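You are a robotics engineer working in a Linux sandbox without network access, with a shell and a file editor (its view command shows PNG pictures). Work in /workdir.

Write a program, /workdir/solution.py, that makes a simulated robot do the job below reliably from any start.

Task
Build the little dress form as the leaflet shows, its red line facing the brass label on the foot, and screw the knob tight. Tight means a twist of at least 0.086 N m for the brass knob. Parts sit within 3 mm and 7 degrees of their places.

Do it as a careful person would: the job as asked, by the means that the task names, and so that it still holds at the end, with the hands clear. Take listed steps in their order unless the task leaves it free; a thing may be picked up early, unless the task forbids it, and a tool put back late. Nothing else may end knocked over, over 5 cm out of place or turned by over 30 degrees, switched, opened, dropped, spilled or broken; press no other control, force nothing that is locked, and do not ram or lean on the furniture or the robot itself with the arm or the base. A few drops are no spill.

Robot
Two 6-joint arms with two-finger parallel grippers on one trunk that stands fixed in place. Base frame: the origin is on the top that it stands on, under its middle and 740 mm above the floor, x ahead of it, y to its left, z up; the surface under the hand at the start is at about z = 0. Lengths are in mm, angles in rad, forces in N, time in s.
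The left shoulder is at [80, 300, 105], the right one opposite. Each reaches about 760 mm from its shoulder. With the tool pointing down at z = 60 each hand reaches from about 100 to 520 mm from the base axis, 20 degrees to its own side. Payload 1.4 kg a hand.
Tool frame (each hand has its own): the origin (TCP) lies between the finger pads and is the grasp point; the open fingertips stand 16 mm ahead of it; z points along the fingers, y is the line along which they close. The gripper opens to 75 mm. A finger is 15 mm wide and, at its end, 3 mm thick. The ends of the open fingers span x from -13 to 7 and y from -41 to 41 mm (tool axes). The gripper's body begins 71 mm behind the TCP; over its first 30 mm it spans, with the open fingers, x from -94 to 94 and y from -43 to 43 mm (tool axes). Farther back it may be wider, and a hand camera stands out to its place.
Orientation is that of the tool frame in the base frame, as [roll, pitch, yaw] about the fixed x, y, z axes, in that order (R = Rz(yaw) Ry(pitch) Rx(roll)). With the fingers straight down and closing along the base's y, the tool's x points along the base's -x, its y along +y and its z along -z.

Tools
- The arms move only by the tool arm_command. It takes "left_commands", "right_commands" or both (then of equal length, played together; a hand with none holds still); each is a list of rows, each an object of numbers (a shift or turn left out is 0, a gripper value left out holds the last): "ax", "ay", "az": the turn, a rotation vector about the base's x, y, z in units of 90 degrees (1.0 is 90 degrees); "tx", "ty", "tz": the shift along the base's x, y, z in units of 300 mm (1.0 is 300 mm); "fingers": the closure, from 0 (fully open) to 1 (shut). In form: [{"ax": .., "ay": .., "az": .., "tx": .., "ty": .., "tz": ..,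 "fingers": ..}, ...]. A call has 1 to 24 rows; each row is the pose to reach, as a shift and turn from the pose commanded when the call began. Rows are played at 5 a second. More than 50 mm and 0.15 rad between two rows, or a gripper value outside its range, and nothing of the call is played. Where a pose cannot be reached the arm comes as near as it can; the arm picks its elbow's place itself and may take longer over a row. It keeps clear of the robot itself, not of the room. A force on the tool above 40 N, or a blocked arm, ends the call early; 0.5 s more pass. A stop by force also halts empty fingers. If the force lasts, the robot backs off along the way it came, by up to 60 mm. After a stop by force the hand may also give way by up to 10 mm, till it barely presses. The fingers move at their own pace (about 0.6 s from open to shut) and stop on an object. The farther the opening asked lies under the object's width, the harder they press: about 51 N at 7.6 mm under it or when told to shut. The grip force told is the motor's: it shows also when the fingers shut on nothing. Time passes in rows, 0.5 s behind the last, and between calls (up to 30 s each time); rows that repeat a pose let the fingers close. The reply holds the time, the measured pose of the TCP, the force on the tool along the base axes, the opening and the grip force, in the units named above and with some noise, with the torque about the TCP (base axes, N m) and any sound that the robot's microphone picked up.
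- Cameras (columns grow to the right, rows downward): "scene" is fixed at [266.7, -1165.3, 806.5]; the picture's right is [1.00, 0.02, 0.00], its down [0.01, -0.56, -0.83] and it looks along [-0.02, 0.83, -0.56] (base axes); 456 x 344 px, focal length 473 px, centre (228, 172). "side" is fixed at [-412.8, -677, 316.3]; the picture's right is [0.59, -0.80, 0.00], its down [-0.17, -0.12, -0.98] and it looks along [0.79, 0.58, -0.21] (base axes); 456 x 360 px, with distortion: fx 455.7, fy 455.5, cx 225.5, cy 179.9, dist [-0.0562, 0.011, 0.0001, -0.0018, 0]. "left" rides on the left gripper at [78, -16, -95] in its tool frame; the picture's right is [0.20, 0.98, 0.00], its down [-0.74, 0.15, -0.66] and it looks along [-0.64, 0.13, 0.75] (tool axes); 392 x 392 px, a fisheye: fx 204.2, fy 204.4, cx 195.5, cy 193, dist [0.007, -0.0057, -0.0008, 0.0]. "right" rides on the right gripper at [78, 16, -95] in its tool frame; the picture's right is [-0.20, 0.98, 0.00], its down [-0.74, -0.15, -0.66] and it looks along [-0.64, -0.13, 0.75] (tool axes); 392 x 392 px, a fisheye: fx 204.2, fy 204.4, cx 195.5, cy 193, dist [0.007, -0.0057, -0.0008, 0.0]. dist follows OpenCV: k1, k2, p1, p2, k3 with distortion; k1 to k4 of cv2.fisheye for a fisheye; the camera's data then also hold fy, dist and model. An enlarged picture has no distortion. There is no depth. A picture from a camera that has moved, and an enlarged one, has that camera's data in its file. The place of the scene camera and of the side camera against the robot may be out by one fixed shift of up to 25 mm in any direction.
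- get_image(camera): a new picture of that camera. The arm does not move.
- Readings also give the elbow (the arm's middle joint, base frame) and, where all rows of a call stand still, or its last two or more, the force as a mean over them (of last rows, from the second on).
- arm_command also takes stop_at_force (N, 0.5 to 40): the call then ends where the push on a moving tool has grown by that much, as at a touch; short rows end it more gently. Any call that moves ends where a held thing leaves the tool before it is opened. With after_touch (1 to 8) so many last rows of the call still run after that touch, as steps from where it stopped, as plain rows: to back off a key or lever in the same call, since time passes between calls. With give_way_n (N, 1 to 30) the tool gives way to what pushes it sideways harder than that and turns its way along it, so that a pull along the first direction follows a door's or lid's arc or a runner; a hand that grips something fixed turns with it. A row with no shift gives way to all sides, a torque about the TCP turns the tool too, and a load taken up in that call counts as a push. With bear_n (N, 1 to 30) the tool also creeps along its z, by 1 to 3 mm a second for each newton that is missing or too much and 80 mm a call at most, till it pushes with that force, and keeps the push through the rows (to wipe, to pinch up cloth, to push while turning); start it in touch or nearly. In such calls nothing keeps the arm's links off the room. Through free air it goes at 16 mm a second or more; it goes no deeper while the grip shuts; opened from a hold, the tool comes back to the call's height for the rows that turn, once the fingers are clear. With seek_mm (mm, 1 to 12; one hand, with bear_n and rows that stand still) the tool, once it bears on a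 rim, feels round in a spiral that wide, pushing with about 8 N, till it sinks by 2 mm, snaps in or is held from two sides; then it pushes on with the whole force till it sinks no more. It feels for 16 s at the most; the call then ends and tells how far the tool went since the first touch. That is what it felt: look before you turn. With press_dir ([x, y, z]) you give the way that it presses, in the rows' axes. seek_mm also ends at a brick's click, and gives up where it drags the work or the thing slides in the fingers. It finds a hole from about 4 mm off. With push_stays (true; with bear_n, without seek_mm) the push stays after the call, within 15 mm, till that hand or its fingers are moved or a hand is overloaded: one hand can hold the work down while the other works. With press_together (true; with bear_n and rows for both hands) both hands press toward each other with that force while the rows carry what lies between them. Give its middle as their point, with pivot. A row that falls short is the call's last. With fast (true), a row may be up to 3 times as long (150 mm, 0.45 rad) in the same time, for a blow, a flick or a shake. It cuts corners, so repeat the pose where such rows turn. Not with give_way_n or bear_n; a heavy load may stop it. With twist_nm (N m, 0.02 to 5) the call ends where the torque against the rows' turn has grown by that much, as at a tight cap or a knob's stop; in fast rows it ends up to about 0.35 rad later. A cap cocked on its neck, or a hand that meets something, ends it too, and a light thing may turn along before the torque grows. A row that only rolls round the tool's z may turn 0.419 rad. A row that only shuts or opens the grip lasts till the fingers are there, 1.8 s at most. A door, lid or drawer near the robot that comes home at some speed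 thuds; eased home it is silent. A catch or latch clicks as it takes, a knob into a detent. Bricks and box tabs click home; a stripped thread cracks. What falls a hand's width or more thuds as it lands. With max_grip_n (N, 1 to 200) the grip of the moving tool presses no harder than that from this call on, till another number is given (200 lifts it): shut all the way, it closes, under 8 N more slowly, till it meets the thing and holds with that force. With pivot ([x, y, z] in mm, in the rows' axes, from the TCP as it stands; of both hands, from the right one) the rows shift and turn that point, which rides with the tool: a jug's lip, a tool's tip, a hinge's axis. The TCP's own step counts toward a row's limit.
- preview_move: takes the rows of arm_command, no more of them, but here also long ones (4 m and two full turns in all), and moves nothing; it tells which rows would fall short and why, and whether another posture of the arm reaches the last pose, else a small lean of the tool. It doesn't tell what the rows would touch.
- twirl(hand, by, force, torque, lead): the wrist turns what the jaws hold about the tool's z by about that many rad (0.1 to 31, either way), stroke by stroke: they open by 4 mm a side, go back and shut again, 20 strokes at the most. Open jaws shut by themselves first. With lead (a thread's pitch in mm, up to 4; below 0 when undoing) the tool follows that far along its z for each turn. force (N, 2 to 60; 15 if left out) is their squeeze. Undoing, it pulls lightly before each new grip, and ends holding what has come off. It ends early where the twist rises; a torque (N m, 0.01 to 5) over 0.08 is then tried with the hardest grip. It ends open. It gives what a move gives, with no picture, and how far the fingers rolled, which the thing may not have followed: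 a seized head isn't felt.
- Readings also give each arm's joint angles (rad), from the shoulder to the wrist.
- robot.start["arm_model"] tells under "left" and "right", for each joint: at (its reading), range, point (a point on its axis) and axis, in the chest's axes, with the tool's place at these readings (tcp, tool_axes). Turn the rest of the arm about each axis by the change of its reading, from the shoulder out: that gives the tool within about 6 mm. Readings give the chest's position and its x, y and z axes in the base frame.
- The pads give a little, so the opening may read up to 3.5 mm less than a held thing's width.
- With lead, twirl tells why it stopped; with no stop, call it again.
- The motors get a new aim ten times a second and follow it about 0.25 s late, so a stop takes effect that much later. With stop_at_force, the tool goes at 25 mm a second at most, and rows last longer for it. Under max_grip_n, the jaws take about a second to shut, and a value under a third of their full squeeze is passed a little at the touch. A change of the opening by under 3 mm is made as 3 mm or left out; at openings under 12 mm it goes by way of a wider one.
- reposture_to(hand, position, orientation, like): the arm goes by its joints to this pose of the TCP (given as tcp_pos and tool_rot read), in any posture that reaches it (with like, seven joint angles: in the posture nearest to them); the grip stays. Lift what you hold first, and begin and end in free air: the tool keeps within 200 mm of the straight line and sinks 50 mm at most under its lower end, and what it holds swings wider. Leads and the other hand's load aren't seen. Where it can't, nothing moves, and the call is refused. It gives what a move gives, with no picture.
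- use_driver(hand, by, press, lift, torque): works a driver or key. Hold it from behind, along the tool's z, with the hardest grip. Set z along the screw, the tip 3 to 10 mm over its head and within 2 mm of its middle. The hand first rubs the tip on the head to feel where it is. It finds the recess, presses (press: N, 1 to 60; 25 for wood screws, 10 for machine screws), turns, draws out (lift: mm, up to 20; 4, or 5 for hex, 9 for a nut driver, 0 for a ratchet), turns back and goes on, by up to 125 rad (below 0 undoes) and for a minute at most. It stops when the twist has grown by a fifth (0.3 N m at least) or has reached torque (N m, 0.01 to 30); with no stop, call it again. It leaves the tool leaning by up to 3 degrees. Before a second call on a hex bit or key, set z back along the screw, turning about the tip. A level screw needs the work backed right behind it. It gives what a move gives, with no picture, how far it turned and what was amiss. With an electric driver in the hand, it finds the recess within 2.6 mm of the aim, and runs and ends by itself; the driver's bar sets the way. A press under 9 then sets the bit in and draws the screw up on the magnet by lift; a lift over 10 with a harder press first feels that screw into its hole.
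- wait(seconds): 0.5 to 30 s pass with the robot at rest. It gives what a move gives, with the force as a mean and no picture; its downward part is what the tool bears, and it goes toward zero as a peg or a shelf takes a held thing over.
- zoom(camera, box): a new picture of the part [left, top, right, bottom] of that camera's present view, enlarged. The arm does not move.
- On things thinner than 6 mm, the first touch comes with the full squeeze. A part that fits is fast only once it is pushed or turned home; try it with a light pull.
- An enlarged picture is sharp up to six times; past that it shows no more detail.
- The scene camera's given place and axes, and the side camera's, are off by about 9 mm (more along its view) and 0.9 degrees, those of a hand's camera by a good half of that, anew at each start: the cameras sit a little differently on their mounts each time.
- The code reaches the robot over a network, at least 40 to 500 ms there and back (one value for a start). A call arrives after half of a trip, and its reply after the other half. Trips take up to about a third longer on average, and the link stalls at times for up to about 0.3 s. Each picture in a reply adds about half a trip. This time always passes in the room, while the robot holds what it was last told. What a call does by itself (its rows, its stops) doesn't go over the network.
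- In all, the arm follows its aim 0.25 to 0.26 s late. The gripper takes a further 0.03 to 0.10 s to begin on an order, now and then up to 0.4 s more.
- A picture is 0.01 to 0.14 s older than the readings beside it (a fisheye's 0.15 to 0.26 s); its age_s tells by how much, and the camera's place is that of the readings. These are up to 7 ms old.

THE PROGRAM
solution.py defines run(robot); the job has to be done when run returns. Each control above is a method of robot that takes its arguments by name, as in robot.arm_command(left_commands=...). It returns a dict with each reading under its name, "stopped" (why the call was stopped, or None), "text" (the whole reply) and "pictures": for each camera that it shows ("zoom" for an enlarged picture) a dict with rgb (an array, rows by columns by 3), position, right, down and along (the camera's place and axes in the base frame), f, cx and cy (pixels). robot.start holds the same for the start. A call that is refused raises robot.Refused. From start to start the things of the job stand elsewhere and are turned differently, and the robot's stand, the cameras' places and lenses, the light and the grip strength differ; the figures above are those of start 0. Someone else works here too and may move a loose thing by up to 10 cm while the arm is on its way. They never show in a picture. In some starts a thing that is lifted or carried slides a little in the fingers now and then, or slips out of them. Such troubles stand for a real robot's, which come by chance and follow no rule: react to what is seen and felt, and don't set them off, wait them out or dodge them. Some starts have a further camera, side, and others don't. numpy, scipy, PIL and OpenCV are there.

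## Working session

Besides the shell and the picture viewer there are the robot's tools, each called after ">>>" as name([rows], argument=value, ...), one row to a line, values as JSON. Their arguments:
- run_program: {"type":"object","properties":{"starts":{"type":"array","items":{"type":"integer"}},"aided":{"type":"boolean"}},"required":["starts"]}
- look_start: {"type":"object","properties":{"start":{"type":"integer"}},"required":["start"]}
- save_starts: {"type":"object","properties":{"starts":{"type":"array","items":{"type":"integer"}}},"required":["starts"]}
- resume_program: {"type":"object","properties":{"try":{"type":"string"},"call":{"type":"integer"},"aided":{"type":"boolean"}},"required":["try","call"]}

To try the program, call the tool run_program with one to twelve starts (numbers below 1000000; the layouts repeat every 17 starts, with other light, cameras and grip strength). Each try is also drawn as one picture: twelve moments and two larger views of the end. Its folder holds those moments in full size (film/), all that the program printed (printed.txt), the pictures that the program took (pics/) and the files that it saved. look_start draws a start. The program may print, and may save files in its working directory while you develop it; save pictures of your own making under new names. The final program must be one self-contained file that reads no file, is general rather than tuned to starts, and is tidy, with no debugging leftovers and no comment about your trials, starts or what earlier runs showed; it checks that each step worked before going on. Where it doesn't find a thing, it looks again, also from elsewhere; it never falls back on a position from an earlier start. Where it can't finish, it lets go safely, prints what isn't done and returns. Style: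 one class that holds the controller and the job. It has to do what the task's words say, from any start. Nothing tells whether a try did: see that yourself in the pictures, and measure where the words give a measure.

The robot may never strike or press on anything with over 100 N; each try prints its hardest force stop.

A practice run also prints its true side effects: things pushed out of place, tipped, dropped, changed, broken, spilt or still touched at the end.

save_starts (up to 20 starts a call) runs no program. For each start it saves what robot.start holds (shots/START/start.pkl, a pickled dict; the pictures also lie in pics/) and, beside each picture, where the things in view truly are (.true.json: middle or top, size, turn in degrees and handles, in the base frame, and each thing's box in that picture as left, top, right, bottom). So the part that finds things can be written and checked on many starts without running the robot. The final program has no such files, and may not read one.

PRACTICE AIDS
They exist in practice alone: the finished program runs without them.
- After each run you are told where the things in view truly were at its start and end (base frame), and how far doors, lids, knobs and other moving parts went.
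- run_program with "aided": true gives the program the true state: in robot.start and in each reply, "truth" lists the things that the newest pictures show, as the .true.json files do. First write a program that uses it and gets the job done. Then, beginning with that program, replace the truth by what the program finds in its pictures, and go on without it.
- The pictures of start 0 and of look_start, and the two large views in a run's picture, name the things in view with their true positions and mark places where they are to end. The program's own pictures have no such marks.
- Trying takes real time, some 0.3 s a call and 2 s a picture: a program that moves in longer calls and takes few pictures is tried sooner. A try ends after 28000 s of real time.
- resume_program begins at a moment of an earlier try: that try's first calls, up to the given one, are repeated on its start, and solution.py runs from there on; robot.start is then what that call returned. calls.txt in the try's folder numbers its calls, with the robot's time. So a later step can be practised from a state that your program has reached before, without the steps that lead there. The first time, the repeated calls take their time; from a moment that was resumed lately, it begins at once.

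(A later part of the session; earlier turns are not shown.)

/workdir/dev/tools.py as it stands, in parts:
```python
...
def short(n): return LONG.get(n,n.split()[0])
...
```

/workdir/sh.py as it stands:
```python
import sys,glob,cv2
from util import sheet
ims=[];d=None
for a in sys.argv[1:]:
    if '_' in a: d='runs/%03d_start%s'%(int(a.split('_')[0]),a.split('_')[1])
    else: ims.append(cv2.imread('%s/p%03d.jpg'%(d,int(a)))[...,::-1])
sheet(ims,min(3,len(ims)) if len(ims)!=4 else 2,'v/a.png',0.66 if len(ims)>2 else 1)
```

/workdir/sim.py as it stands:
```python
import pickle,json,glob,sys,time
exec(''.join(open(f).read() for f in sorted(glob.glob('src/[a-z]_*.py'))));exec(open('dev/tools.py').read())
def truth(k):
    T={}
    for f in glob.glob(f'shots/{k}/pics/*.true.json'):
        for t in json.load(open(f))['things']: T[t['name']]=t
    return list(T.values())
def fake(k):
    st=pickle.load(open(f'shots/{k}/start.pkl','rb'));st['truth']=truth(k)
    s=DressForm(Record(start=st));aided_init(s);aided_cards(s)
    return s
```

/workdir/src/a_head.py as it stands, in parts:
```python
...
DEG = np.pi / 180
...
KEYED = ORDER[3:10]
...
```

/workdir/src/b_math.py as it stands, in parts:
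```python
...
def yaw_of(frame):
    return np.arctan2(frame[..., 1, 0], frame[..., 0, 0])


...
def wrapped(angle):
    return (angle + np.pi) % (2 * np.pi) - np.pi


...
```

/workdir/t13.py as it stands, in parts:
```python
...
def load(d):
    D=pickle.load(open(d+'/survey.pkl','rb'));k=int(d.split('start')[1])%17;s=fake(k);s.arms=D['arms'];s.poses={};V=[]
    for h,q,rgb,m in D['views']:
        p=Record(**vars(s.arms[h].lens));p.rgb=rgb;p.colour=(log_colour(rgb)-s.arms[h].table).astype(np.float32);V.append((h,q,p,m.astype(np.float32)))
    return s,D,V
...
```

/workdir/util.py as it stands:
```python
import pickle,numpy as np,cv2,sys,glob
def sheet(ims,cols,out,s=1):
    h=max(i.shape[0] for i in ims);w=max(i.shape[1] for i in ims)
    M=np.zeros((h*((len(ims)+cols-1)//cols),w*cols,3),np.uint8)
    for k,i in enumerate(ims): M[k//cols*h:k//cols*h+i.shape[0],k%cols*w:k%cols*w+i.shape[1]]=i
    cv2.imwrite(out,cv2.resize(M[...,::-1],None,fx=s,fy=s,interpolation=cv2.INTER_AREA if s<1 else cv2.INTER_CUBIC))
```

```bash
cd /workdir; W=150 ./lg 38 28 | tail -8; W=200 ./lg 38 28 map_table;  for k in 31 33; do echo == $k; W=150 ./lg 38 $k 'TRUE|SOUND|STOP|plan|lower|align|seated|NOT' | head -50; done
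```

```text
   645  press (3, 2)  6.5 [-0.1  -0.37  6.38 -0.15  0.07 -0.14] F [2.2, 0.9, 1.3]
   646  glide True [-0.76 -0.37  4.83  0.02 -0.07 -0.1 ] F [2.1, 1.5, 1.1]
   647  press (2, 3)  4.1 [-0.51 -0.42  0.75  0.01 -0.15 -0.1 ] F [2.3, 1.6, 2.3]
   651  seated True [-0.24 -0.31  0.08  0.1   0.26  0.09]
   651 plan bust #442 [429.79 313.78  -0.  ] None None
   651 NOT DONE neither hand can bring the bust to the stack
   666 arrive right [-3.98  5.25  5.47]
   666 end #447 cpu 46
    74  map_table 684 [[463, -417, -315], [460, -318, -216], [460, -219, -117], [490, 84, 186], [481, 183, 282], [409, 279, 378], [475, 375, 474], [475, 471, 570], [559, 567, 666]]
== 31
    90 plan ring #63 [173.71  76.36  -0.  ] right tilt 33 w 54 score 0.99 False
   110  STOPPED stopped in row 4 (right hand): the held thing left the tool; the commanded pose is now the measured one
   114  STOPPED stopped in row 4 (right hand): the held thing left the tool; the commanded pose is now the measured one
   175  seated True [-0.03 -0.14 -0.45 -0.35 -0.69  0.38]
   175 plan sleeve #116 [480.91  -9.81  -0.  ] right tilt 33 w 32 score 0.99 False
   279  lower FAILED sleeve
   358  lower FAILED sleeve
   410  lower FAILED sleeve
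   498  lower FAILED sleeve
   524  lower FAILED sleeve
   574  seated True [ 0.43  0.34 -0.21 -0.1   0.04  0.2 ]
   574 plan plate #360 [ 260.59 -219.54   -0.01] left tilt 33 w 22 score 0.68 False
   637  seated True [-0.07 -0.03 -0.31 -0.09 -0.03  0.08]
   637 plan seat #397 [387.09 438.05  -0.  ] left tilt 33 w 59 score 0.89 False
   699  seated True [ 0.18  0.26  0.06 -0.06  0.04 -0.33]
   699 plan hip #433 [ 403.23 -277.66    0.  ] right tilt 39 w 58 score 0.87 False
   803  seated True [ 0.04  0.13 -0.17 -0.08  0.08 -0.26]
   803 plan waist #488 [203.7  189.19  -0.02] right tilt 45 w 52 score 0.93 False
   890  lower FAILED waist
   975  lower FAILED waist
  1000  lower FAILED waist
  1047  seated True [-0.05  0.52 -0.07  0.14 -0.14  0.16]
  1047 plan midriff #635 [465.63 -89.65  -0.04] right tilt 27 w 50 score 0.59 [ 420. -120.]
  1096 plan midriff #660 [ 420. -120.    0.] right tilt 45 w 50 score 0.76 False
  1130  STOPPED stopped in row 18 (right hand): the held thing left the tool; the commanded pose is now the measured one
  1130  SOUND heard: thud
  1136  TRUE midriff held [391.72 107.84 203.33] ([519.0, 42.0, 18.0], -158.0, 'tilt', 180)
  1158 seated False False
  1206 seated False False
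  1250 seated False False
  1296 seated False False
  1366 seated False False
  1422 seated False False
  1490 seated False False
  1536 seated False False
  1589 seated False False
  1626 seated False [ -1.4   -7.6  -26.16  -9.    -4.53   7.63]
  1626 plan midriff #914 [399.12 106.03 140.95] right tilt 51 w 50 score 0.90 False
  1641  TRUE midriff  [399.1  106.01 140.95] ([519.0, 42.0, 18.0], -158.0, 'tilt', 180)
  1665 seated False False
  1700 seated False False
  1757 seated False False
  1798 seated False False
  1857 seated False False
  1898 seated False False
  1963 seated False [ -6.93   1.1  -30.91  -4.03  -5.73  -6.32]
  1963 plan midriff #1069 [390.08 101.38 136.23] right tilt 51 w 50 score 0.92 False
  1981  TRUE midriff  [390.08 101.37 136.23] ([519.0, 42.0, 18.0], -158.0, 'tilt', 180)
  1999 seated False False
  2056 seated False False
== 33
    80 plan ring #62 [478.19 -75.84  -0.04] left tilt 33 w 54 score 0.99 False
   101  STOPPED stopped in row 2 (left hand): the held thing left the tool; the commanded pose is now the measured one
   168  seated True [ 0.27 -0.33 -0.17 -0.13 -0.11  0.02]
   168 plan sleeve #116 [429.49 493.57  -0.01] left tilt 33 w 32 score 0.99 False
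   245  seated True [ 0.52 -0.14 -0.16 -0.04  0.16 -0.34]
   245 plan plate #168 [ 422.52 -202.69    0.04] right tilt 33 w 54 score 0.69 [ 330. -240.]
   294 plan plate #194 [ 330. -240.    0.] left tilt 39 w 54 score 0.97 False
   323  STOPPED stopped in row 4 (left hand): the arm was blocked; the commanded pose is now the measured one
   353  seated True [ 0.1   0.01 -0.16 -0.   -0.05  0.09]
   353 plan seat #230 [218.3  272.49  -0.02] left tilt 27 w 22 score 0.62 False
   420  seated True [ 0.09  0.17  0.09  0.01 -0.09  0.25]
   420 plan hip #272 [344.03 105.45  -0.01] right tilt 33 w 58 score 0.70 [330.  30.]
   464 plan hip #297 [330.  30.   0.] left tilt 33 w 58 score 0.94 False
   483  TRUE hip  [332.66  27.46  -0.  ] ([371.0, 88.0, 19.0], -90.0, 'tilt', 0)
   491 plan hip #313 [371.82  93.96   0.01] left tilt 3 w 58 score 0.89 False
   564  seated True [ 0.37 -0.17  0.13  0.1   0.01 -0.08]
   564 plan waist #362 [459.6   43.96  -0.01] left tilt 33 w 52 score 0.89 False
   623  seated True [ 0.1   0.04 -0.05 -0.58  0.16  0.28]
   623 plan midriff #399 [166.21 -84.74   0.01] left tilt 33 w 50 score 0.92 False
   657  STOPPED stopped in row 9 (left hand): the held thing left the tool; the commanded pose is now the measured one
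   657  SOUND heard: thud
   663  TRUE midriff held [379.08 249.91 198.27] ([262.0, 78.0, 18.0], 125.0, 'tilt', 180)
   678 seated False False
   708 seated False False
   753 seated False False
   808 seated False [  1.96  -1.92 -28.31   8.37   0.55  -0.3 ]
   808 plan midriff #489 [381.27 248.47 139.57] left tilt 33 w 50 score 0.98 False
   844  align FAILED midriff
   855  TRUE neck  [535.53 127.78   0.03] ([532.0, 121.0, 9.0], 60.0, 'tilt', 0)
   875  TRUE neck  [535.64 127.28   0.  ] ([532.0, 121.0, 9.0], 60.0, 'tilt', 0)
   918  SOUND heard: thud
   918  TRUE neck  [535.58 128.21   0.  ] ([526.0, 117.0, 9.0], 63.0, 'tilt', 0)
   933  TRUE neck  [529.81 124.8    0.  ] ([526.0, 117.0, 9.0], 63.0, 'tilt', 0)
   957  TRUE neck  [528.89 124.52   0.  ] ([526.0, 117.0, 9.0], 63.0, 'tilt', 0)
  1016  TRUE neck  [531.23 124.9    0.  ] ([526.0, 117.0, 9.0], 63.0, 'tilt', 0)
  1048  TRUE neck  [530.56 122.85   0.01] ([526.0, 117.0, 9.0], 63.0, 'tilt', 0)
  1063  TRUE neck  [530.26 122.95   0.01] ([526.0, 117.0, 9.0], 63.0, 'tilt', 0)
  1073  TRUE neck  [528.74 120.67  -0.01] ([526.0, 117.0, 9.0], 63.0, 'tilt', 0)
  1088  TRUE neck  [530.19 123.49   0.  ] ([526.0, 117.0, 9.0], 63.0, 'tilt', 0)
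  1113  STOPPED stopped in row 4 (left hand): the held thing left the tool; the commanded pose is now the measured one
  1113  SOUND heard: thud
  1119  TRUE midriff held [329.92  28.36  38.92] ([262.0, 78.0, 18.0], 125.0, 'tilt', 180)
  1145 seated False False
  1205 seated False False
  1250 seated False False
  1313 seated False False
  1359 seated False False
  1410 seated False False
  1467 seated False False
  1523 seated False False
```

```bash
cd /workdir && for k in 32 40; do echo == $k; W=150 ./lg 38 $k 'TRUE|SOUND|STOP|plan|lower|align|seated|NOT|twists' | head -48; done; for k in 17 22 25 26 30 35 36; do echo == $k; W=150 ./lg 38 $k 'TRUE|left the tool|blocked|force|lower|align|NOT|twists' | cut -c1-110; done
```

```text
== 32
    78 plan ring #59 [120.05  75.39  -0.02] right tilt 33 w 54 score 0.99 False
   154  seated True [-0.21  0.42 -0.26 -0.15 -0.05 -0.7 ]
   154 plan sleeve #109 [459.73 284.84  -0.01] left tilt 33 w 32 score 0.99 False
   226  seated True [ 0.88  0.09 -0.27 -0.02 -0.04 -0.11]
   226 plan plate #157 [ 449.57 -283.46   -0.05] right tilt 33 w 54 score 0.91 False
   297  seated True [ 0.15 -0.45  0.05 -0.1   0.04 -0.04]
   297 plan seat #204 [341.56 316.4   -0.02] left tilt 33 w 59 score 0.91 False
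   354  seated True [ 0.24 -0.14  0.01  0.03  0.06 -0.63]
   354 plan hip #242 [305.17  -6.14  -0.01] left tilt 9 w 58 score 0.57 False
   418  seated True [ 0.12  0.28 -0.18 -0.23 -0.    0.25]
   418 plan waist #281 [428.97 -20.71   0.03] left tilt 33 w 52 score 0.94 False
   478  lower FAILED waist
   506  lower FAILED waist
   560  seated True [ 0.06 -1.65 -0.67 -1.6  -0.08  0.17]
   560 plan midriff #388 [ 231.39 -149.38    0.02] right tilt 39 w 22 score 0.62 False
   653  lower FAILED midriff
   670  seated False [-0.39  0.54  0.38  3.04 -0.62 -0.41]
   670 plan midriff #459 [279.03 123.39 167.65] left tilt 33 w 50 score 0.95 False
   726  seated True [-0.11  0.32  0.37  1.82 -0.8   0.01]
   726 plan bust #498 [418.26 445.56  -0.03] left tilt 33 w 58 score 0.90 False
   790  lower FAILED bust
   806  lower FAILED bust
   833  lower FAILED bust
   864  lower FAILED bust
   879  lower FAILED bust
   908  lower FAILED bust
   930 plan bust #647 [417.   445.19  -0.02] left tilt 39 w 58 score 0.90 False
   996  lower FAILED bust
  1046  lower FAILED bust
  1073  lower FAILED bust
  1104  lower FAILED bust
  1125  lower FAILED bust
  1154  lower FAILED bust
  1174 plan bust #833 [418.29 444.51  -0.01] left tilt 39 w 58 score 0.90 False
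  1224  lower FAILED bust
  1255  lower FAILED bust
  1291  lower FAILED bust
  1340  seated True [-0.77  1.53  0.11 -0.8  -0.39 -1.73]
  1340 plan shoulder #956 [ 218.65 -352.46    0.01] right tilt 9 w 54 score 0.66 [ 420. -180.]
  1382 plan shoulder #980 [ 420. -180.    0.] left tilt 45 w 54 score 0.92 False
  1454  lower FAILED shoulder
  1478  lower FAILED shoulder
  1523  lower FAILED shoulder
  1540  lower FAILED shoulder
  1567  lower FAILED shoulder
  1593  lower FAILED shoulder
  1725  STOPPED stopped in row 16 (left hand): the arm was blocked; the commanded pose is now the measured one
  1746  TRUE knob  [318.6  -86.72  10.77] ([329.0, -89.0, 11.0], -165.0, 'tilt', 90)
== 40
    83 plan ring #58 [ 465.89 -309.83    0.02] right tilt 33 w 54 score 0.99 False
   100  STOPPED stopped in row 3 (right hand): the held thing left the tool; the commanded pose is now the measured one
   104  STOPPED stopped in row 4 (right hand): the held thing left the tool; the commanded pose is now the measured one
   161  seated True [ 0.08 -0.04 -0.27 -0.1   0.15 -1.29]
   161 plan sleeve #104 [348.11 215.14  -0.03] right tilt 39 w 32 score 0.98 False
   251  seated True [-0.11  0.03 -0.25  0.11 -0.13 -0.08]
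   251 plan plate #161 [415.95  90.16  -0.01] right tilt 33 w 54 score 0.99 False
   322  seated True [-0.16  0.43 -0.04  0.02  0.04  0.34]
   322 plan seat #205 [497.74 372.09   0.  ] left tilt 33 w 59 score 0.90 False
   407  seated True [ 0.17 -0.07 -0.26  0.42 -0.01 -0.69]
   407 plan hip #255 [425.43 -21.53  -0.  ] right tilt 33 w 58 score 0.89 False
   478  seated True [-0.27  0.02 -0.07 -0.26 -0.21  0.41]
   478 plan waist #298 [577.68  43.67   0.03] left tilt 33 w 52 score 0.70 [240.   0.]
   524 plan waist #322 [240.   0.   0.] right tilt 33 w 52 score 1.00 False
   593  lower FAILED waist
   631  lower FAILED waist
   668  lower FAILED waist
   690  lower FAILED waist
   723  lower FAILED waist
   752  lower FAILED waist
   772 plan waist #485 [239.19  -1.47   0.  ] right tilt 33 w 52 score 0.98 False
   852  lower FAILED waist
   917  seated True [ 0.02 -1.15 -0.56 -1.78 -0.56 -3.18]
   917 plan midriff #580 [ 349.27 -196.62   -0.03] right tilt 33 w 50 score 0.66 [240.   0.]
   964 plan midriff #604 [240.   0.   0.] right tilt 33 w 50 score 0.88 False
  1026  lower FAILED midriff
  1064  seated True [ 0.35  1.38  0.52  2.59  0.37 -0.32]
  1064 plan bust #667 [423.59 519.83  -0.01] left tilt 33 w 58 score 0.70 [420.   0.]
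  1111 plan bust #692 [420.   0.   0.] right tilt 39 w 58 score 0.93 False
  1194  lower FAILED bust
  1248  lower FAILED bust
  1276  lower FAILED bust
  1300  lower FAILED bust
  1328  lower FAILED bust
  1347  lower FAILED bust
  1360  STOPPED stopped in row 6 (right hand): the held thing left the tool; the commanded pose is now the measured one
  1361  TRUE bust held [422.93   1.34  40.01] ([403.0, 1.0, 20.0], 178.0, 'tilt', 0)
  1375 plan bust #863 [416.44  -2.07  -0.01] right tilt 39 w 58 score 0.93 False
  1433  lower FAILED bust
  1465  lower FAILED bust
  1489  lower FAILED bust
  1507  lower FAILED bust
  1544  lower FAILED bust
  1572  lower FAILED bust
  1584  STOPPED stopped in row 5 (right hand): the held thing left the tool; the commanded pose is now the measured one
  1585  TRUE bust held [416.9   -3.88  40.73] ([403.0, -5.0, 20.0], 177.0, 'tilt', 0)
  1602 plan bust #1004 [413.43  -8.34  -0.  ] right tilt 39 w 58 score 0.93 False
  1681  seated True [ 0.12 -1.24  0.29  1.29  0.54  3.49]
== 17
   106  STOPPED stopped in row 6 (right hand): the held thing left the tool; the commanded pose is now the mea
  1108  lower FAILED neck
  1813  twists [ -2.25  -4.33  -6.58  -8.44 -10.38 -12.05 -14.  ] foot 43.1 [ 0.75 -0.77]
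  1864  twists [ 1.71  1.42 -0.91 -2.41 -2.42 -1.46 -1.89] foot 43.6 [-0.77 -0.46]
== 22
  1125  align FAILED neck
  1284  align FAILED neck
  1512  lower FAILED disc
  2134  twists [ -0.56  -2.59  -4.83  -6.98  -8.3  -10.44  -9.98] foot -46.3 [ 0.7  -1.04]
  2181  twists [ 0.9   1.63 -0.47  0.95  1.96  1.44  0.53] foot -46.4 [-0.27 -0.84]
== 25
   105  STOPPED stopped in row 3 (left hand): the held thing left the tool; the commanded pose is now the meas
   193  lower FAILED ring
   704  lower FAILED waist
  1769  twists [  0.8   -1.78  -4.08  -5.85  -7.53  -9.59 -11.6 ] foot -15.5 [-3.82 -0.4 ]
  1812  twists [ 1.91  1.86 -0.46  1.41  1.71  1.3   0.67] foot -16.3 [-4.88 -0.9 ]
== 26
    96  STOPPED stopped in row 4 (right hand): the held thing left the tool; the commanded pose is now the mea
   510  TRUE waist  [341.5  211.13   0.01] ([399.0, 234.0, 18.0], 168.0, 'tilt', 0)
  1026  lower FAILED knob
  1540  twists [ -4.23  -6.07  -8.65 -11.18 -13.45 -15.68 -17.33] foot 4.8 [-3.89  0.68]
  1587  twists [ 1.55  1.09 -0.94 -1.69 -1.6  -1.65 -0.44] foot 4.3 [0.34 1.08]
== 30
    93  STOPPED stopped in row 4 (left hand): the held thing left the tool; the commanded pose is now the meas
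    96  STOPPED stopped in row 3 (left hand): the held thing left the tool; the commanded pose is now the meas
  1584  twists [ -0.36  -2.87  -5.34  -7.28  -9.65 -12.2  -14.13] foot -89.2 [ 2.38 -3.34]
  1630  twists [-0.11  0.02 -2.01 -0.06  0.06 -0.28  0.96] foot -88.8 [ 0.08 -1.66]
== 35
    92  STOPPED stopped in row 3 (left hand): the held thing left the tool; the commanded pose is now the meas
  1508  twists [ -4.74  -7.89 -10.27 -12.72 -15.06 -17.9  -19.64] foot -140.3 [ 2.81 -1.45]
  1553  twists [-0.02  2.   -0.37  0.03  0.16 -0.02  0.34] foot -139.3 [0.75 1.72]
== 36
   369  TRUE seat  [361.73 423.81  -0.  ] ([373.0, 350.0, 18.0], -153.0, 'tilt', 0)
  1765  twists [ -2.12  -4.38  -7.26  -9.96 -12.08 -13.81 -15.34] foot -167.2 [ 0.65 -2.29]
  1815  twists [-0.89  0.69 -1.87 -1.24  0.89  1.06  0.01] foot -167.1 [-0.03 -0.56]
```

```bash
cd /workdir && for k in 40 32; do echo == $k; sed -n '1,/map_table/p' runs/038_start$k/log.txt | grep -E '<(wais|midr|bust)' | cut -c1-170; done; echo; for k in 17 22 25 26 28 30 31 33 35 36; do echo == $k;  sed -n '1,/map_table/p' runs/038_start$k/log.txt | grep -oE '<(seat|hip|wais|midr|bust|shou)[^>]*q(0\.[89]|1)[^>]*>' | awk '{printf "%s %s %s ", $1,$3,$4}'; echo; done
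```

```text
== 40
        p003 l <shou 531,81 q0.32 f1.0> <wais 546,81 q0.86 f0.8>
        p004 l <bust 393,495 q0.95 f1.0>
        p018 l <shou 174,-132 q0.89 f1.0> <midr 177,-141 q0.46 f1.0>
        p019 l <midr 348,-192 q0.87 f0.2>
== 32
        p003 l <bust 399,417 q0.81 f1.0>
        p008 l <wais 498,177 q0.23 f1.0>
        p013 l <shou 402,-12 q0.35 f1.0> <neck 396,-18 q0.46 f0.0> <wais 414,-18 q0.99 f1.0>
        p021 l <midr 216,-141 q0.95 f1.0> <shou 207,-126 q0.24 f1.0>

== 17
<seat q0.90 f0.0?> <bust q0.91 f1.0> <seat q0.91 f0.0?> <seat q0.86 f0.0?> <seat q0.90 f0.0?> <wais q0.94 f1.0> <seat q0.90 f1.0> <midr q0.93 f1.0> <hip q0.89 f1.0> <shou q0.99 f1.0> 
== 22
<seat q0.89 f0.0> <wais q0.98 f1.0> <bust q0.91 f0.5> <shou q0.97 f1.0> <midr q0.95 f1.0> <hip q0.94 f1.0> 
== 25
<wais q0.93 f0.1?> <seat q0.95 f1.0> <wais q0.95 f0.0?> <shou q0.99 f1.0> <wais q0.99 f1.0> <bust q0.91 f0.0> <midr q0.90 f1.0> <hip q0.89 f0.0?> <hip q0.95 f1.0> 
== 26
<seat q0.89 f0.0> <wais q0.99 f1.0> <shou q0.97 f1.0> <hip q0.93 f0.0?> <bust q0.92 f1.0> <midr q0.97 f1.0> <hip q0.97 f1.0> 
== 28
<seat q0.93 f1.0> <bust q0.93 f0.5> <midr q0.91 f1.0> <shou q0.99 f1.0> <hip q0.92 f1.0> <wais q1.00 f1.0> 
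== 30
<seat q0.87 f0.0?> <wais q1.00 f1.0> <bust q0.94 f1.0> <seat q0.93 f0.0?> <shou q1.00 f1.0> <seat q0.94 f0.0?> <midr q0.88 f1.0> <hip q0.96 f1.0> 
== 31
<seat q0.92 f1.0> <bust q0.87 f0.0?> <bust q0.88 f0.0> <midr q0.86 f-0.0?> <wais q0.94 f1.0> <shou q0.99 f1.0> <shou q0.99 f1.0> <midr q0.91 f0.1?> <midr q0.93 f1.0> <hip q0.92 f0.0?> <hip q0.92 f1.0> 
== 33
<bust q0.95 f1.0> <seat q0.91 f0.0?> <seat q0.92 f1.0> <hip q0.83 f0.0?> <wais q1.00 f1.0> <shou q0.98 f0.4> <midr q0.95 f1.0> <hip q0.90 f-0.0?> <hip q0.91 f1.0> 
== 35
<seat q0.87 f0.4?> <wais q0.98 f1.0> <bust q0.93 f1.0> <seat q0.95 f1.0> <shou q1.00 f1.0> <hip q0.97 f1.0> <midr q0.93 f1.0> 
== 36
<seat q0.88 f0.0> <wais q0.99 f1.0> <bust q0.91 f1.0> <hip q0.94 f1.0> <midr q0.95 f1.0> <shou q0.99 f1.0> 
```

```bash
cd /workdir && python sh.py 38_40 3 19 38_32 13 21; sed -n '/plan waist #281/,/  560/p' runs/038_start32/log.txt | cut -c1-130 | head -60
```

```text
   418 plan waist #281 [428.97 -20.71   0.03] left tilt 33 w 52 score 0.94 False
   418 pick waist #281
   427  arrive right [-5.77  4.6   5.41]
        p100 l foot 0.86 wais 0.96 disc 1.00
        p101 l wais 0.79
        p102 l wais 0.80
   443  gap 48.2 31.3
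       p103 l wais 0.83
   444 put_on waist #296
        p104 l foot 0.99 bust 0.79 knob 0.93
        p105 l wais 0.86
        p106 l wais 0.93 hip 0.88 wais 0.91 hip 0.86
        p107 r wais 0.93 hip 0.97 wais 0.92 hip 0.96
   458  watch True [ 2.53 -3.57 30.28  0.49  0.4  -0.63] F [-0.5, 1.9, -1.8]
   463  press (2, 2)  6.1 [-0.71  0.14 11.97 -0.01 -0.45  0.07] F [1.2, -0.8, 1.9]
   471  press (2, 2)  4.2 [ 0.18 -0.12 12.86 -0.14  0.01 -0.09] F [1.8, -0.8, 1.0]
        p108 l wais 0.92 hip 0.89 wais 0.91 hip 0.87
        p109 r wais 0.92 hip 0.83 wais 0.92 hip 0.79
   471  watch True [ 1.08 -0.19 12.25 -0.07  0.1  -0.27] F [1.8, -0.8, 1.0]
   474  press (2, 2)  4.2 [-0.06  0.25 12.23  0.04  0.21  0.26] F [0.7, -0.7, 0.7]
        p110 l wais 0.88 hip 0.87 wais 0.88 hip 0.88
        p111 r wais 0.93 hip 0.83 wais 0.91 hip 0.78
   474  watch True [ 0.43  0.49 12.07  0.05  0.27  0.09] F [0.7, -0.7, 0.7]
   477  press (3, 2)  3.5 [ 0.54  0.6   8.58 -0.26 -0.32  0.09] F [0.6, -0.1, 3.2]
   478  glide True [ 2.83 -3.09  9.23 -0.71 -1.11 -0.04] F [-1.9, 2.0, 8.6]
   478  lower FAILED waist
        p112 l wais 0.90 hip 0.89 wais 0.89 hip 0.89
        p113 r wais 0.81 hip 0.88 wais 0.82 hip 0.86
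   481  watch True [ 5.09 -4.9  15.97  0.2  -0.66 -0.92] F [0.3, -0.4, -0.2]
   491  press (2, 2)  4.5 [ 0.58  0.33 12.73 -0.17  0.12  0.06] F [1.6, -0.4, 0.6]
   496  press (2, 2)  3.8 [ 0.17 -0.01 13.29 -0.14 -0.06  0.07] F [0.9, -1.2, 1.3]
        p114 l wais 0.90 hip 0.92 wais 0.90 hip 0.91
        p115 r wais 0.92 hip 0.84 wais 0.93 hip 0.83
   496  watch True [ 0.99  0.44 13.38 -0.04 -0.28 -0.11] F [0.9, -1.2, 1.3]
        p116 l wais 0.90 hip 0.87 wais 0.90 hip 0.87
        p117 r wais 0.92 hip 0.88 wais 0.92 hip 0.87
   498  watch True [ 1.08 -0.37 16.52 -0.24  0.04  0.25] F [0.2, -1.7, 1.0]
   502  press (2, 2)  3.3 [-0.07  0.36 12.68  0.04 -0.19  0.41] F [1.2, -1.3, 0.7]
        p118 l wais 0.89 hip 0.89 wais 0.88 hip 0.92
        p119 r wais 0.94 hip 0.82 wais 0.94 hip 0.82
   502  watch True [ 0.28  0.27 12.62 -0.02 -0.23  0.31] F [1.2, -1.3, 0.7]
   504  press (3, 2)  3.9 [ 0.11 -0.1   8.79 -0.41 -0.7   0.38] F [0.5, -1.2, 3.9]
   506  glide True [ 3.16 -4.38  9.36 -0.91 -1.47 -0.33] F [-2.2, 0.6, 8.7]
   506  lower FAILED waist
        p120 l wais 0.90 hip 0.91 wais 0.90 hip 0.94
        p121 r wais 0.88 hip 0.88 wais 0.88 hip 0.88
   508  watch True [ 5.39 -5.7  15.21 -0.46 -1.06 -0.09] F [-0.2, -0.3, -0.4]
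   512  press (2, 2)  3.3 [ 0.1  -0.09 12.33  0.04 -0.18  0.38] F [1.7, 0.2, 1.1]
        p122 l wais 0.90 hip 0.93 wais 0.90 hip 0.93
        p123 r wais 0.93 hip 0.82 wais 0.92 hip 0.82
   512  watch True [ 0.75  0.22 12.37  0.06 -0.2   0.34] F [1.7, 0.2, 1.1]
   518  press (2, 2)  3.4 [-0.18  0.62 13.42 -0.01 -0.05 -0.23] F [1.5, -0.7, 1.0]
   520  press (2, 2)  4.1 [-0.73  0.63 12.07  0.03  0.1   0.06] F [1.0, -0.4, 0.4]
   527  press (2, 2)  4.8 [-0.06  0.47 12.51  0.04  0.18 -0.14] F [1.9, -0.6, 2.1]
        p124 l wais 0.90 hip 0.93 wais 0.90 hip 0.93
        p125 r wais 0.93 hip 0.85 wais 0.92 hip 0.85
   527  watch True [ 0.67  0.21 12.68 -0.02 -0.08 -0.03] F [1.9, -0.6, 2.1]
        p126 l wais 0.91 hip 0.94 wais 0.91 hip 0.92
        p127 r wais 0.93 hip 0.89 wais 0.93 hip 0.89
   530  watch True [ 0.49  1.21 16.74 -0.23 -0.11  0.  ] F [1.1, -1.0, 1.0]
```

View /workdir/v/a.png

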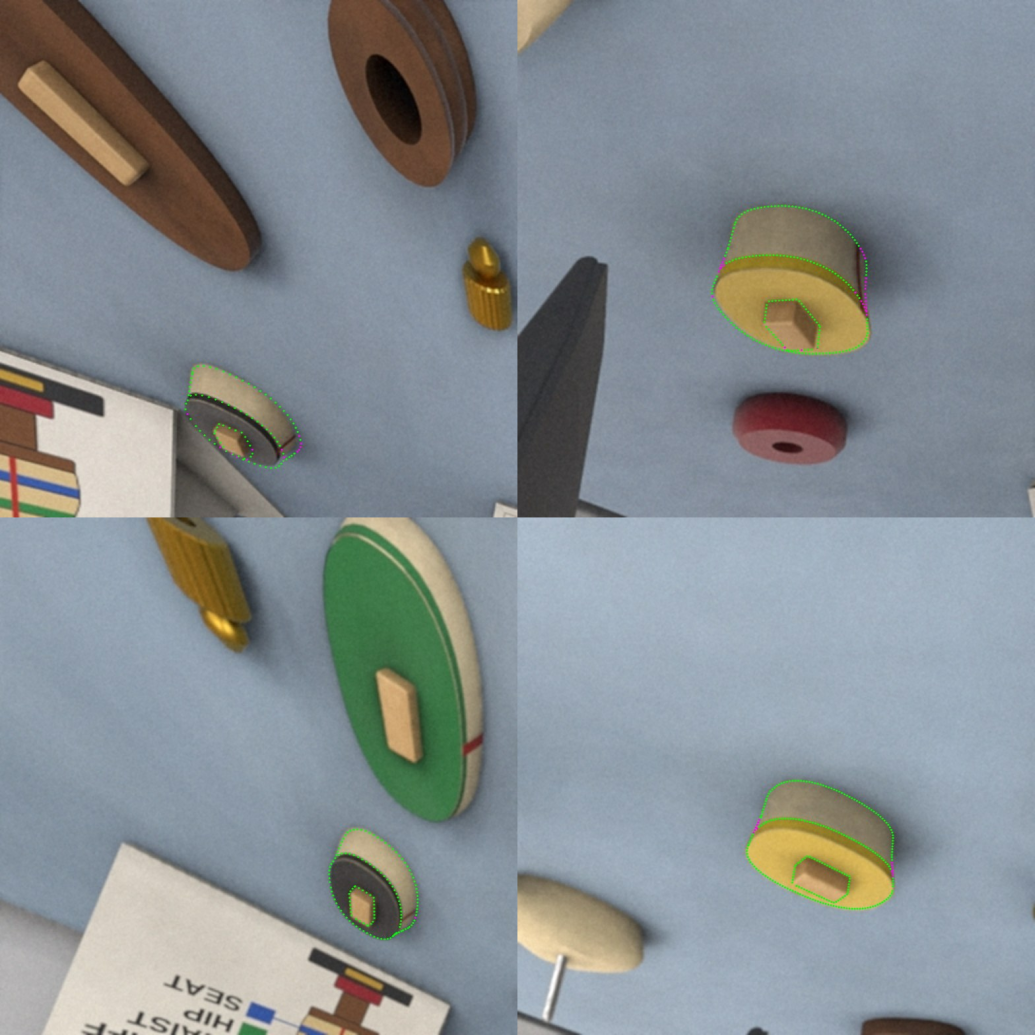

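```bash
cd /workdir && python sh.py 38_32 108 109; sed -n '1,/map_table/p' runs/038_start32/log.txt | grep -E '<(hip|seat)' | cut -c1-170
```

```text
        p005 l <seat 348,309 q0.00 f0.0?>
        p007 l <seat 351,303 q0.94 f1.0>
        p015 l <hip 510,174 q0.06 f1.0>
        p016 l <hip 315,0 q0.96 f1.0> <knob 306,24 q0.33 f0.0>
```

View /workdir/v/a.png

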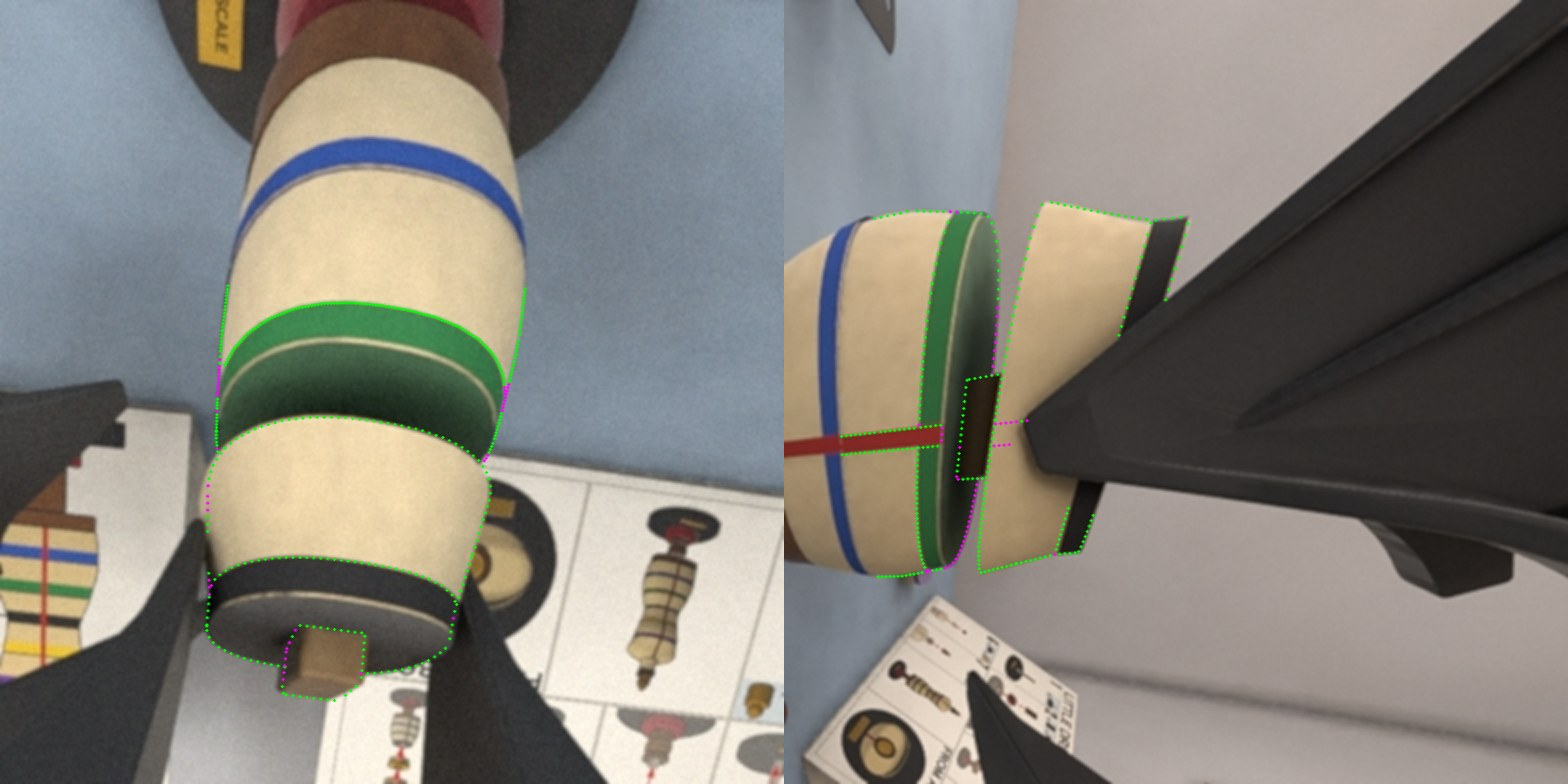

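```bash
cd /workdir && sed -n '1,/plan waist/p' runs/038_start32/log.txt | grep -E 'wais' | cut -c1-150 | head -30; cat > /tmp/q.py <<'E'
import pickle,zlib,sys,numpy as np,glob
exec(open('sim.py').read())
for a in sys.argv[1:]:
    d='runs/038_start'+a;k=int(a)%17
    T={short(t['name']):t['yaw'] for t in truth(k)}
    f=sorted(glob.glob(d+'/state*.pkl'),key=lambda f:int(f.split('state')[1][:-4]))[1]
    c,st=pickle.loads(zlib.decompress(open(f,'rb').read()))
    print(a,c,{n:round(wrapped(yaw_of(p)-T[n]*DEG)/DEG) for n,p in st['poses'].items() if n in ['foot']+KEYED[1:]})
E
python /tmp/q.py 17 22 25 26 28 30 31 32 33 35 36 40
```

```text
        p008 l <wais 498,177 q0.23 f1.0>
        p013 l <shou 402,-12 q0.35 f1.0> <neck 396,-18 q0.46 f0.0> <wais 414,-18 q0.99 f1.0>
        p017 l foot 0.93 hip 0.83 wais 0.88 disc 0.84
        p023 l hip 0.91 wais 0.90 midr 0.92 neck 0.99 knob 0.85
        p032 r hip 0.91 midr 0.81 wais 0.91 shou 1.00 plat 0.93 knob 0.91
        p033 r foot 0.96 midr 0.85 hip 0.90 ring 0.94 wais 0.81 plat 0.93 neck 0.99 knob 0.85
        p034 r hip 0.92 ~foot 0.95 wais 0.90 knob 0.94 ring 0.98 neck 0.97 disc 0.95
        p035 r shou 1.00 midr 0.77 plat 0.93 hip 0.89 wais 0.84 knob 0.95 neck 0.87
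        p052 l foot 0.91 seat 0.90 hip 0.88 wais 0.92 midr 0.94 neck 0.98 disc 0.90 knob 0.89
        p062 r plat 0.94 midr 0.64 hip 0.93 wais 0.82 knob 0.95 neck 0.88
        p066 r foot 0.95 hip 0.90 seat 0.86 wais 0.93 bust 0.84 neck 0.98 knob 0.86 disc 1.00
        p080 l foot 0.99 hip 0.91 wais 0.87 bust 0.82 neck 0.91 knob 0.86
        p088 l foot 0.84 wais 0.92 hip 0.88 midr 0.82 shou 0.98 knob 0.89 neck 0.95
        p092 l foot 0.99 wais 0.91 midr 0.91 bust 0.80 neck 0.94 knob 0.89
   418 plan waist #281 [428.97 -20.71   0.03] left tilt 33 w 52 score 0.94 False
17 63 {'bust': 0, 'waist': 0, 'seat': 1, 'midriff': 0, 'hip': 0, 'shoulder': 1, 'foot': 0}
22 57 {'seat': -1, 'waist': 0, 'bust': 0, 'shoulder': -1, 'foot': -1, 'midriff': -2, 'hip': -1}
25 61 {'seat': 0, 'shoulder': 0, 'foot': -1, 'waist': 0, 'bust': 0, 'midriff': 1, 'hip': 0}
26 59 {'seat': -1, 'waist': -1, 'foot': -1, 'shoulder': -1, 'bust': -1, 'midriff': 0, 'hip': -1}
28 60 {'seat': 0, 'bust': -1, 'foot': 0, 'midriff': -1, 'shoulder': 0, 'hip': 0, 'waist': 0}
30 62 {'waist': 1, 'bust': 0, 'foot': 1, 'shoulder': 1, 'midriff': 1, 'hip': 1, 'seat': 1}
31 63 {'seat': 0, 'bust': 0, 'foot': 0, 'waist': 1, 'shoulder': 0, 'midriff': 0, 'hip': 1}
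32 59 {'bust': 174, 'seat': 0, 'foot': 1, 'waist': -179, 'hip': 0, 'midriff': 0, 'shoulder': 0}
33 62 {'foot': 1, 'bust': 1, 'seat': 0, 'waist': 0, 'shoulder': 1, 'midriff': 1, 'hip': 0}
35 67 {'waist': 0, 'bust': 1, 'seat': 0, 'shoulder': 0, 'hip': 1, 'foot': 0, 'midriff': 0}
36 57 {'seat': 0, 'waist': 0, 'foot': 0, 'bust': 0, 'hip': 0, 'midriff': 1, 'shoulder': 0}
40 58 {'waist': -177, 'bust': 1, 'seat': 0, 'foot': 1, 'hip': 1, 'shoulder': 171, 'midriff': -178}
```

```bash
cd /workdir && cat t16.py | head -30; ls runs/038_start32/pics | head -5; ls runs/038_start32/pics | wc -l
```

```text
exec(open('sim.py').read())
for k in range(17):
    s=fake(k);f=s.poses['foot'];print(k,f[:2,3],'%.0f'%(yaw_of(f)/DEG),'cards',[(int(a),int(b),int(c)) for a,b,c in s.cards if b-150<f[1,3]<c+150][:3])
s=fake(10)
for n in ORDER: print(n,s.poses[n][:3,3],'%.0f'%(yaw_of(s.poses[n])/DEG))
print(np.array(s.cards))
000_left.json
000_left.png
000_right.json
000_right.png
000_scene.json
1126
```

```bash
cd /workdir && grep -l views.pkl *.py; cat off.py; ls runs/038_start32/pics | sed -n '9,16p'
```

```text
solution.py
t10.py
t8.py
from util import *
exec(open('dev/lib0.py').read());exec(open('dev/geo0.py').read());exec(open('dev/vis.py').read())
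import json
def truthpose(t):
    R=rv([0,0,np.radians(t['yaw'])]);c=np.array(t['centre'],float)
    if t['name']=='brass knob':
        R=R@rv([np.pi/2,0,0]);return R,c-R@[0,0,14]
    return R,c*[1,1,0]
def load(run):
    L=pickle.load(open(run+'/log.pkl','rb'));s=run.split('start')[1]
    T={}
    for f in glob.glob(f'shots/{s}/pics/*.true.json'):
        for t in json.load(open(f))['things']:
            if t['name'] in GEO: T[t['name']]=t
    V=[]
    for i,d in enumerate(L):
        if d['tag'].startswith('img'):
            h=d['tag'].split(':')[1]
            if run.endswith('005_start0') and i>200: continue
            c=d['pictures'][h];z=L[i+1]['pictures']['zoom']
            tr={t['name']:t for t in d.get('truth',[]) if t['name'] in GEO}
            V.append(dict(run=run,h=h,tag=d['tag'].split(':')[2],pics=[c,z],state=d['state'],R0=np.array([c['right'],c['down'],c['along']]).T,p0=np.array(c['position'],float),moved={n:t for n,t in tr.items() if abs(np.array(t['centre'])-T[n]['centre']).max()>2},cmd=d['cmd'][h]))
    for v in V:
        u,_,w=np.linalg.svd(v['R0']);v['R0']=u@w
    tab={}
    for h in SG:
        cs=[]
        for v in V:
            if v['h']!=h: continue
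            P=Picture(v['pics'][0],0);g=np.mgrid[20:380:12,10:150:8].reshape(2,-1).T.astype(float)
            r=P.rays(g)@v['R0'].T;X=v['p0']+r*(-v['p0'][2]/np.minimum(r[:,2],-1e-3))[:,None]
            ok=(r[:,2]<-.5)&(X[:,0]>100)&(X[:,0]<480)&(abs(X[:,1])<500)&P.shows(g)
            cs.append(P.colours_at(g[:,None])[ok,0])
        tab[h]=np.median(np.vstack(cs),0)
    return V,T,tab
RUNS=['runs/005_start0']+sorted(glob.glob('runs/007*'))+sorted(glob.glob('runs/008*'))
def samples(P,R,p,objs,M,spacing=4,only=None):
    """objs: name->(R,p) world. returns merged samples in camera frame"""
    out=[]
    for n,(Ro,po) in objs.items():
        if only and n not in only: continue
        if not P.shows(P.project(((po-p)@R)[None]),-60*P.focal[0]/np.linalg.norm(po-p))[0] or ((po-p)@R)[2]<0: continue
        for k,S in enumerate(M[n]):
            s=S.edge_samples((p-po)@Ro,spacing/P.focal[0])
            s['X']=s['point']@Ro.T+po;s['T']=s['along']@Ro.T;s['O']=s['outward']@Ro.T
            s['name']=np.array([n]*len(s['X']),object);s['solid']=np.full(len(s['X']),k);out.append(s)
    if not out: return None
    s={k:np.concatenate([o[k] for o in out]) for k in out[0]}
    Y=(s['X']-p)@R;u=P.project(Y);ok=P.shows(u)&(Y[:,2]>10)
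    s={k:v[ok] for k,v in s.items()};hid=np.zeros(ok.sum(),bool)
    for n,(Ro,po) in objs.items():
        for k,S in enumerate(M[n]):
            hid|=S.hides((p-po)@Ro,(s['X']-po)@Ro)&~((s['name']==n)&(s['solid']==k))
    s={k:v[~hid] for k,v in s.items()}
    if not len(s['X']): return None
    Y=(s['X']-p)@R;u=P.project(Y);t=unit(P.project(Y+s['T']@R*.1)-u);nn=t[:,::-1]*[1,-1]
    nn*=np.sign(((P.project(Y+s['O']@R*.1)-u)*nn).sum(1))[:,None]
    s['u']=u;s['n']=nn;s['Y']=Y
    s['g']=np.stack([((P.project(Y+e*.01)-u)*nn).sum(1)/.01 for e in np.eye(3)],1)
    return s
def draw(P,s,good=None,scale=2):
    im=cv2.resize(P.rgb,None,fx=scale,fy=scale,interpolation=cv2.INTER_CUBIC)
    if s is not None:
        for i,u in enumerate(s['u']):
            cv2.circle(im,tuple(np.round(((u+.5)*scale-.5)*16).astype(int).tolist()),16,(0,255,0) if good is None or good[i] else (255,0,255),-1,cv2.LINE_AA,4)
    return im
def choose(off,sc,d,sig):
    w=sc*np.exp(-.5*((off-d[:,None])/sig)**2);k=w.argmax(1);i=np.arange(len(k))
    return off[i,k]-d,w[i,k]/(w.sum(1)+.08)
def coarse(P,s,R):
    a=np.radians(np.arange(-7,7.1,.5));best=None
    sub=slice(None,None,max(1,len(s['u'])//250));Y=s['Y'][sub];nn=s['n'][sub];inn=s['inner'][sub]
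    g=np.array([(x,y,0) for x in a for y in a]);Yr=Y[:,None]+np.cross(Y[:,None],g[None]);u=P.project(Yr)
    sc=(P.likeness(P.colours_at(u-1.5*nn[:,None]),inn)*(1-P.likeness(P.colours_at(u+2*nn[:,None]),inn))*P.shows(u)).mean(0)
    k=sc.argmax();return R@rv(g[k]),sc[k]
def fitview(v,objs,M,tab,sched=((0,10,5),(0,6,2.5),(0,4,1.2),(1,12,4),(1,6,1.5))):
    Ps=[Picture(c,tab[v['h']]) for c in v['pics']];R,p=v['R'],v['p']
    for two,reach,sig in sched:
        S=[]
        for i,P in enumerate(Ps[:two+1]):
            s=samples(P,R,p,objs,M,3 if i==0 else 5)
            if s is None: continue
            k=1 if i or not two else .4
            s['off'],s['sc']=P.find_edges(s['u'],s['n'],s['inner'],s['outer'],max(3,int(reach*k)));s['sig']=max(sig*k,.9)
            s['J']=np.c_[-s['g'],np.cross(s['g'],s['Y'])];S.append(s)
        x=np.zeros(6);x0=np.r_[(p-v['p0'])@R,lg(v['R0'].T@R)];L=np.diag([1/15**2]*3+[1/.06**2]*3)
        for it in range(4):
            H=L.copy();b=-L@(x+x0)
            for s in S:
                r,w=choose(s['off'],s['sc'],s['J']@x,s['sig']);s['w']=w;w=w/s['sig']**2/4
                H+=s['J'].T@(w[:,None]*s['J']);b+=s['J'].T@(w*r)
            x+=np.linalg.solve(H,b)
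        p=p+R@x[:3];R=R@rv(x[3:])
    v['R'],v['p']=R,p;v['q']=[float((s['w']>.4).mean()) for s in S];v['H']=H
002_left.json
002_left.png
005_right.json
005_right.png
009_left.json
009_left.png
010_zoom.json
010_zoom.png
```

```bash
cd /workdir && cat t10.py; python - <<'E'
import json
d=json.load(open('runs/038_start32/pics/010_zoom.json'));print({k:d[k] for k in d})
E
```

```text
from t8 import *
for v in views(['runs/024_start2/views.pkl']):
    n=v[0]
    if 'bust' not in v[2] or n not in('bust','midriff'): continue
    pic=pic_of(v);cov=np.diag([.7,.7,.7,.03,.03,.04])**2;B=blockers(v)
    f=s.match(n,v[3],cov,pic,B,np.zeros(6))
    sd=np.sqrt(np.diag(inverse(inverse(cov)+f.information)));k=[1,1,1,57.3,57.3,57.3]
    print(n[:4],v[1][0],'%.2f'%f.quality,f.change*k,sd*k,inverse(v[3])[:3,3].round())
{'position': [277.4, 299.8, 221.8], 'right': [-0.432, 0.8958, -0.1046], 'down': [0.2563, 0.2332, 0.9381], 'along': [0.8646, 0.3785, -0.3303], 'f': 301.6, 'cx': 330.8, 'cy': 501.9, 'age_s': 0.226}
```

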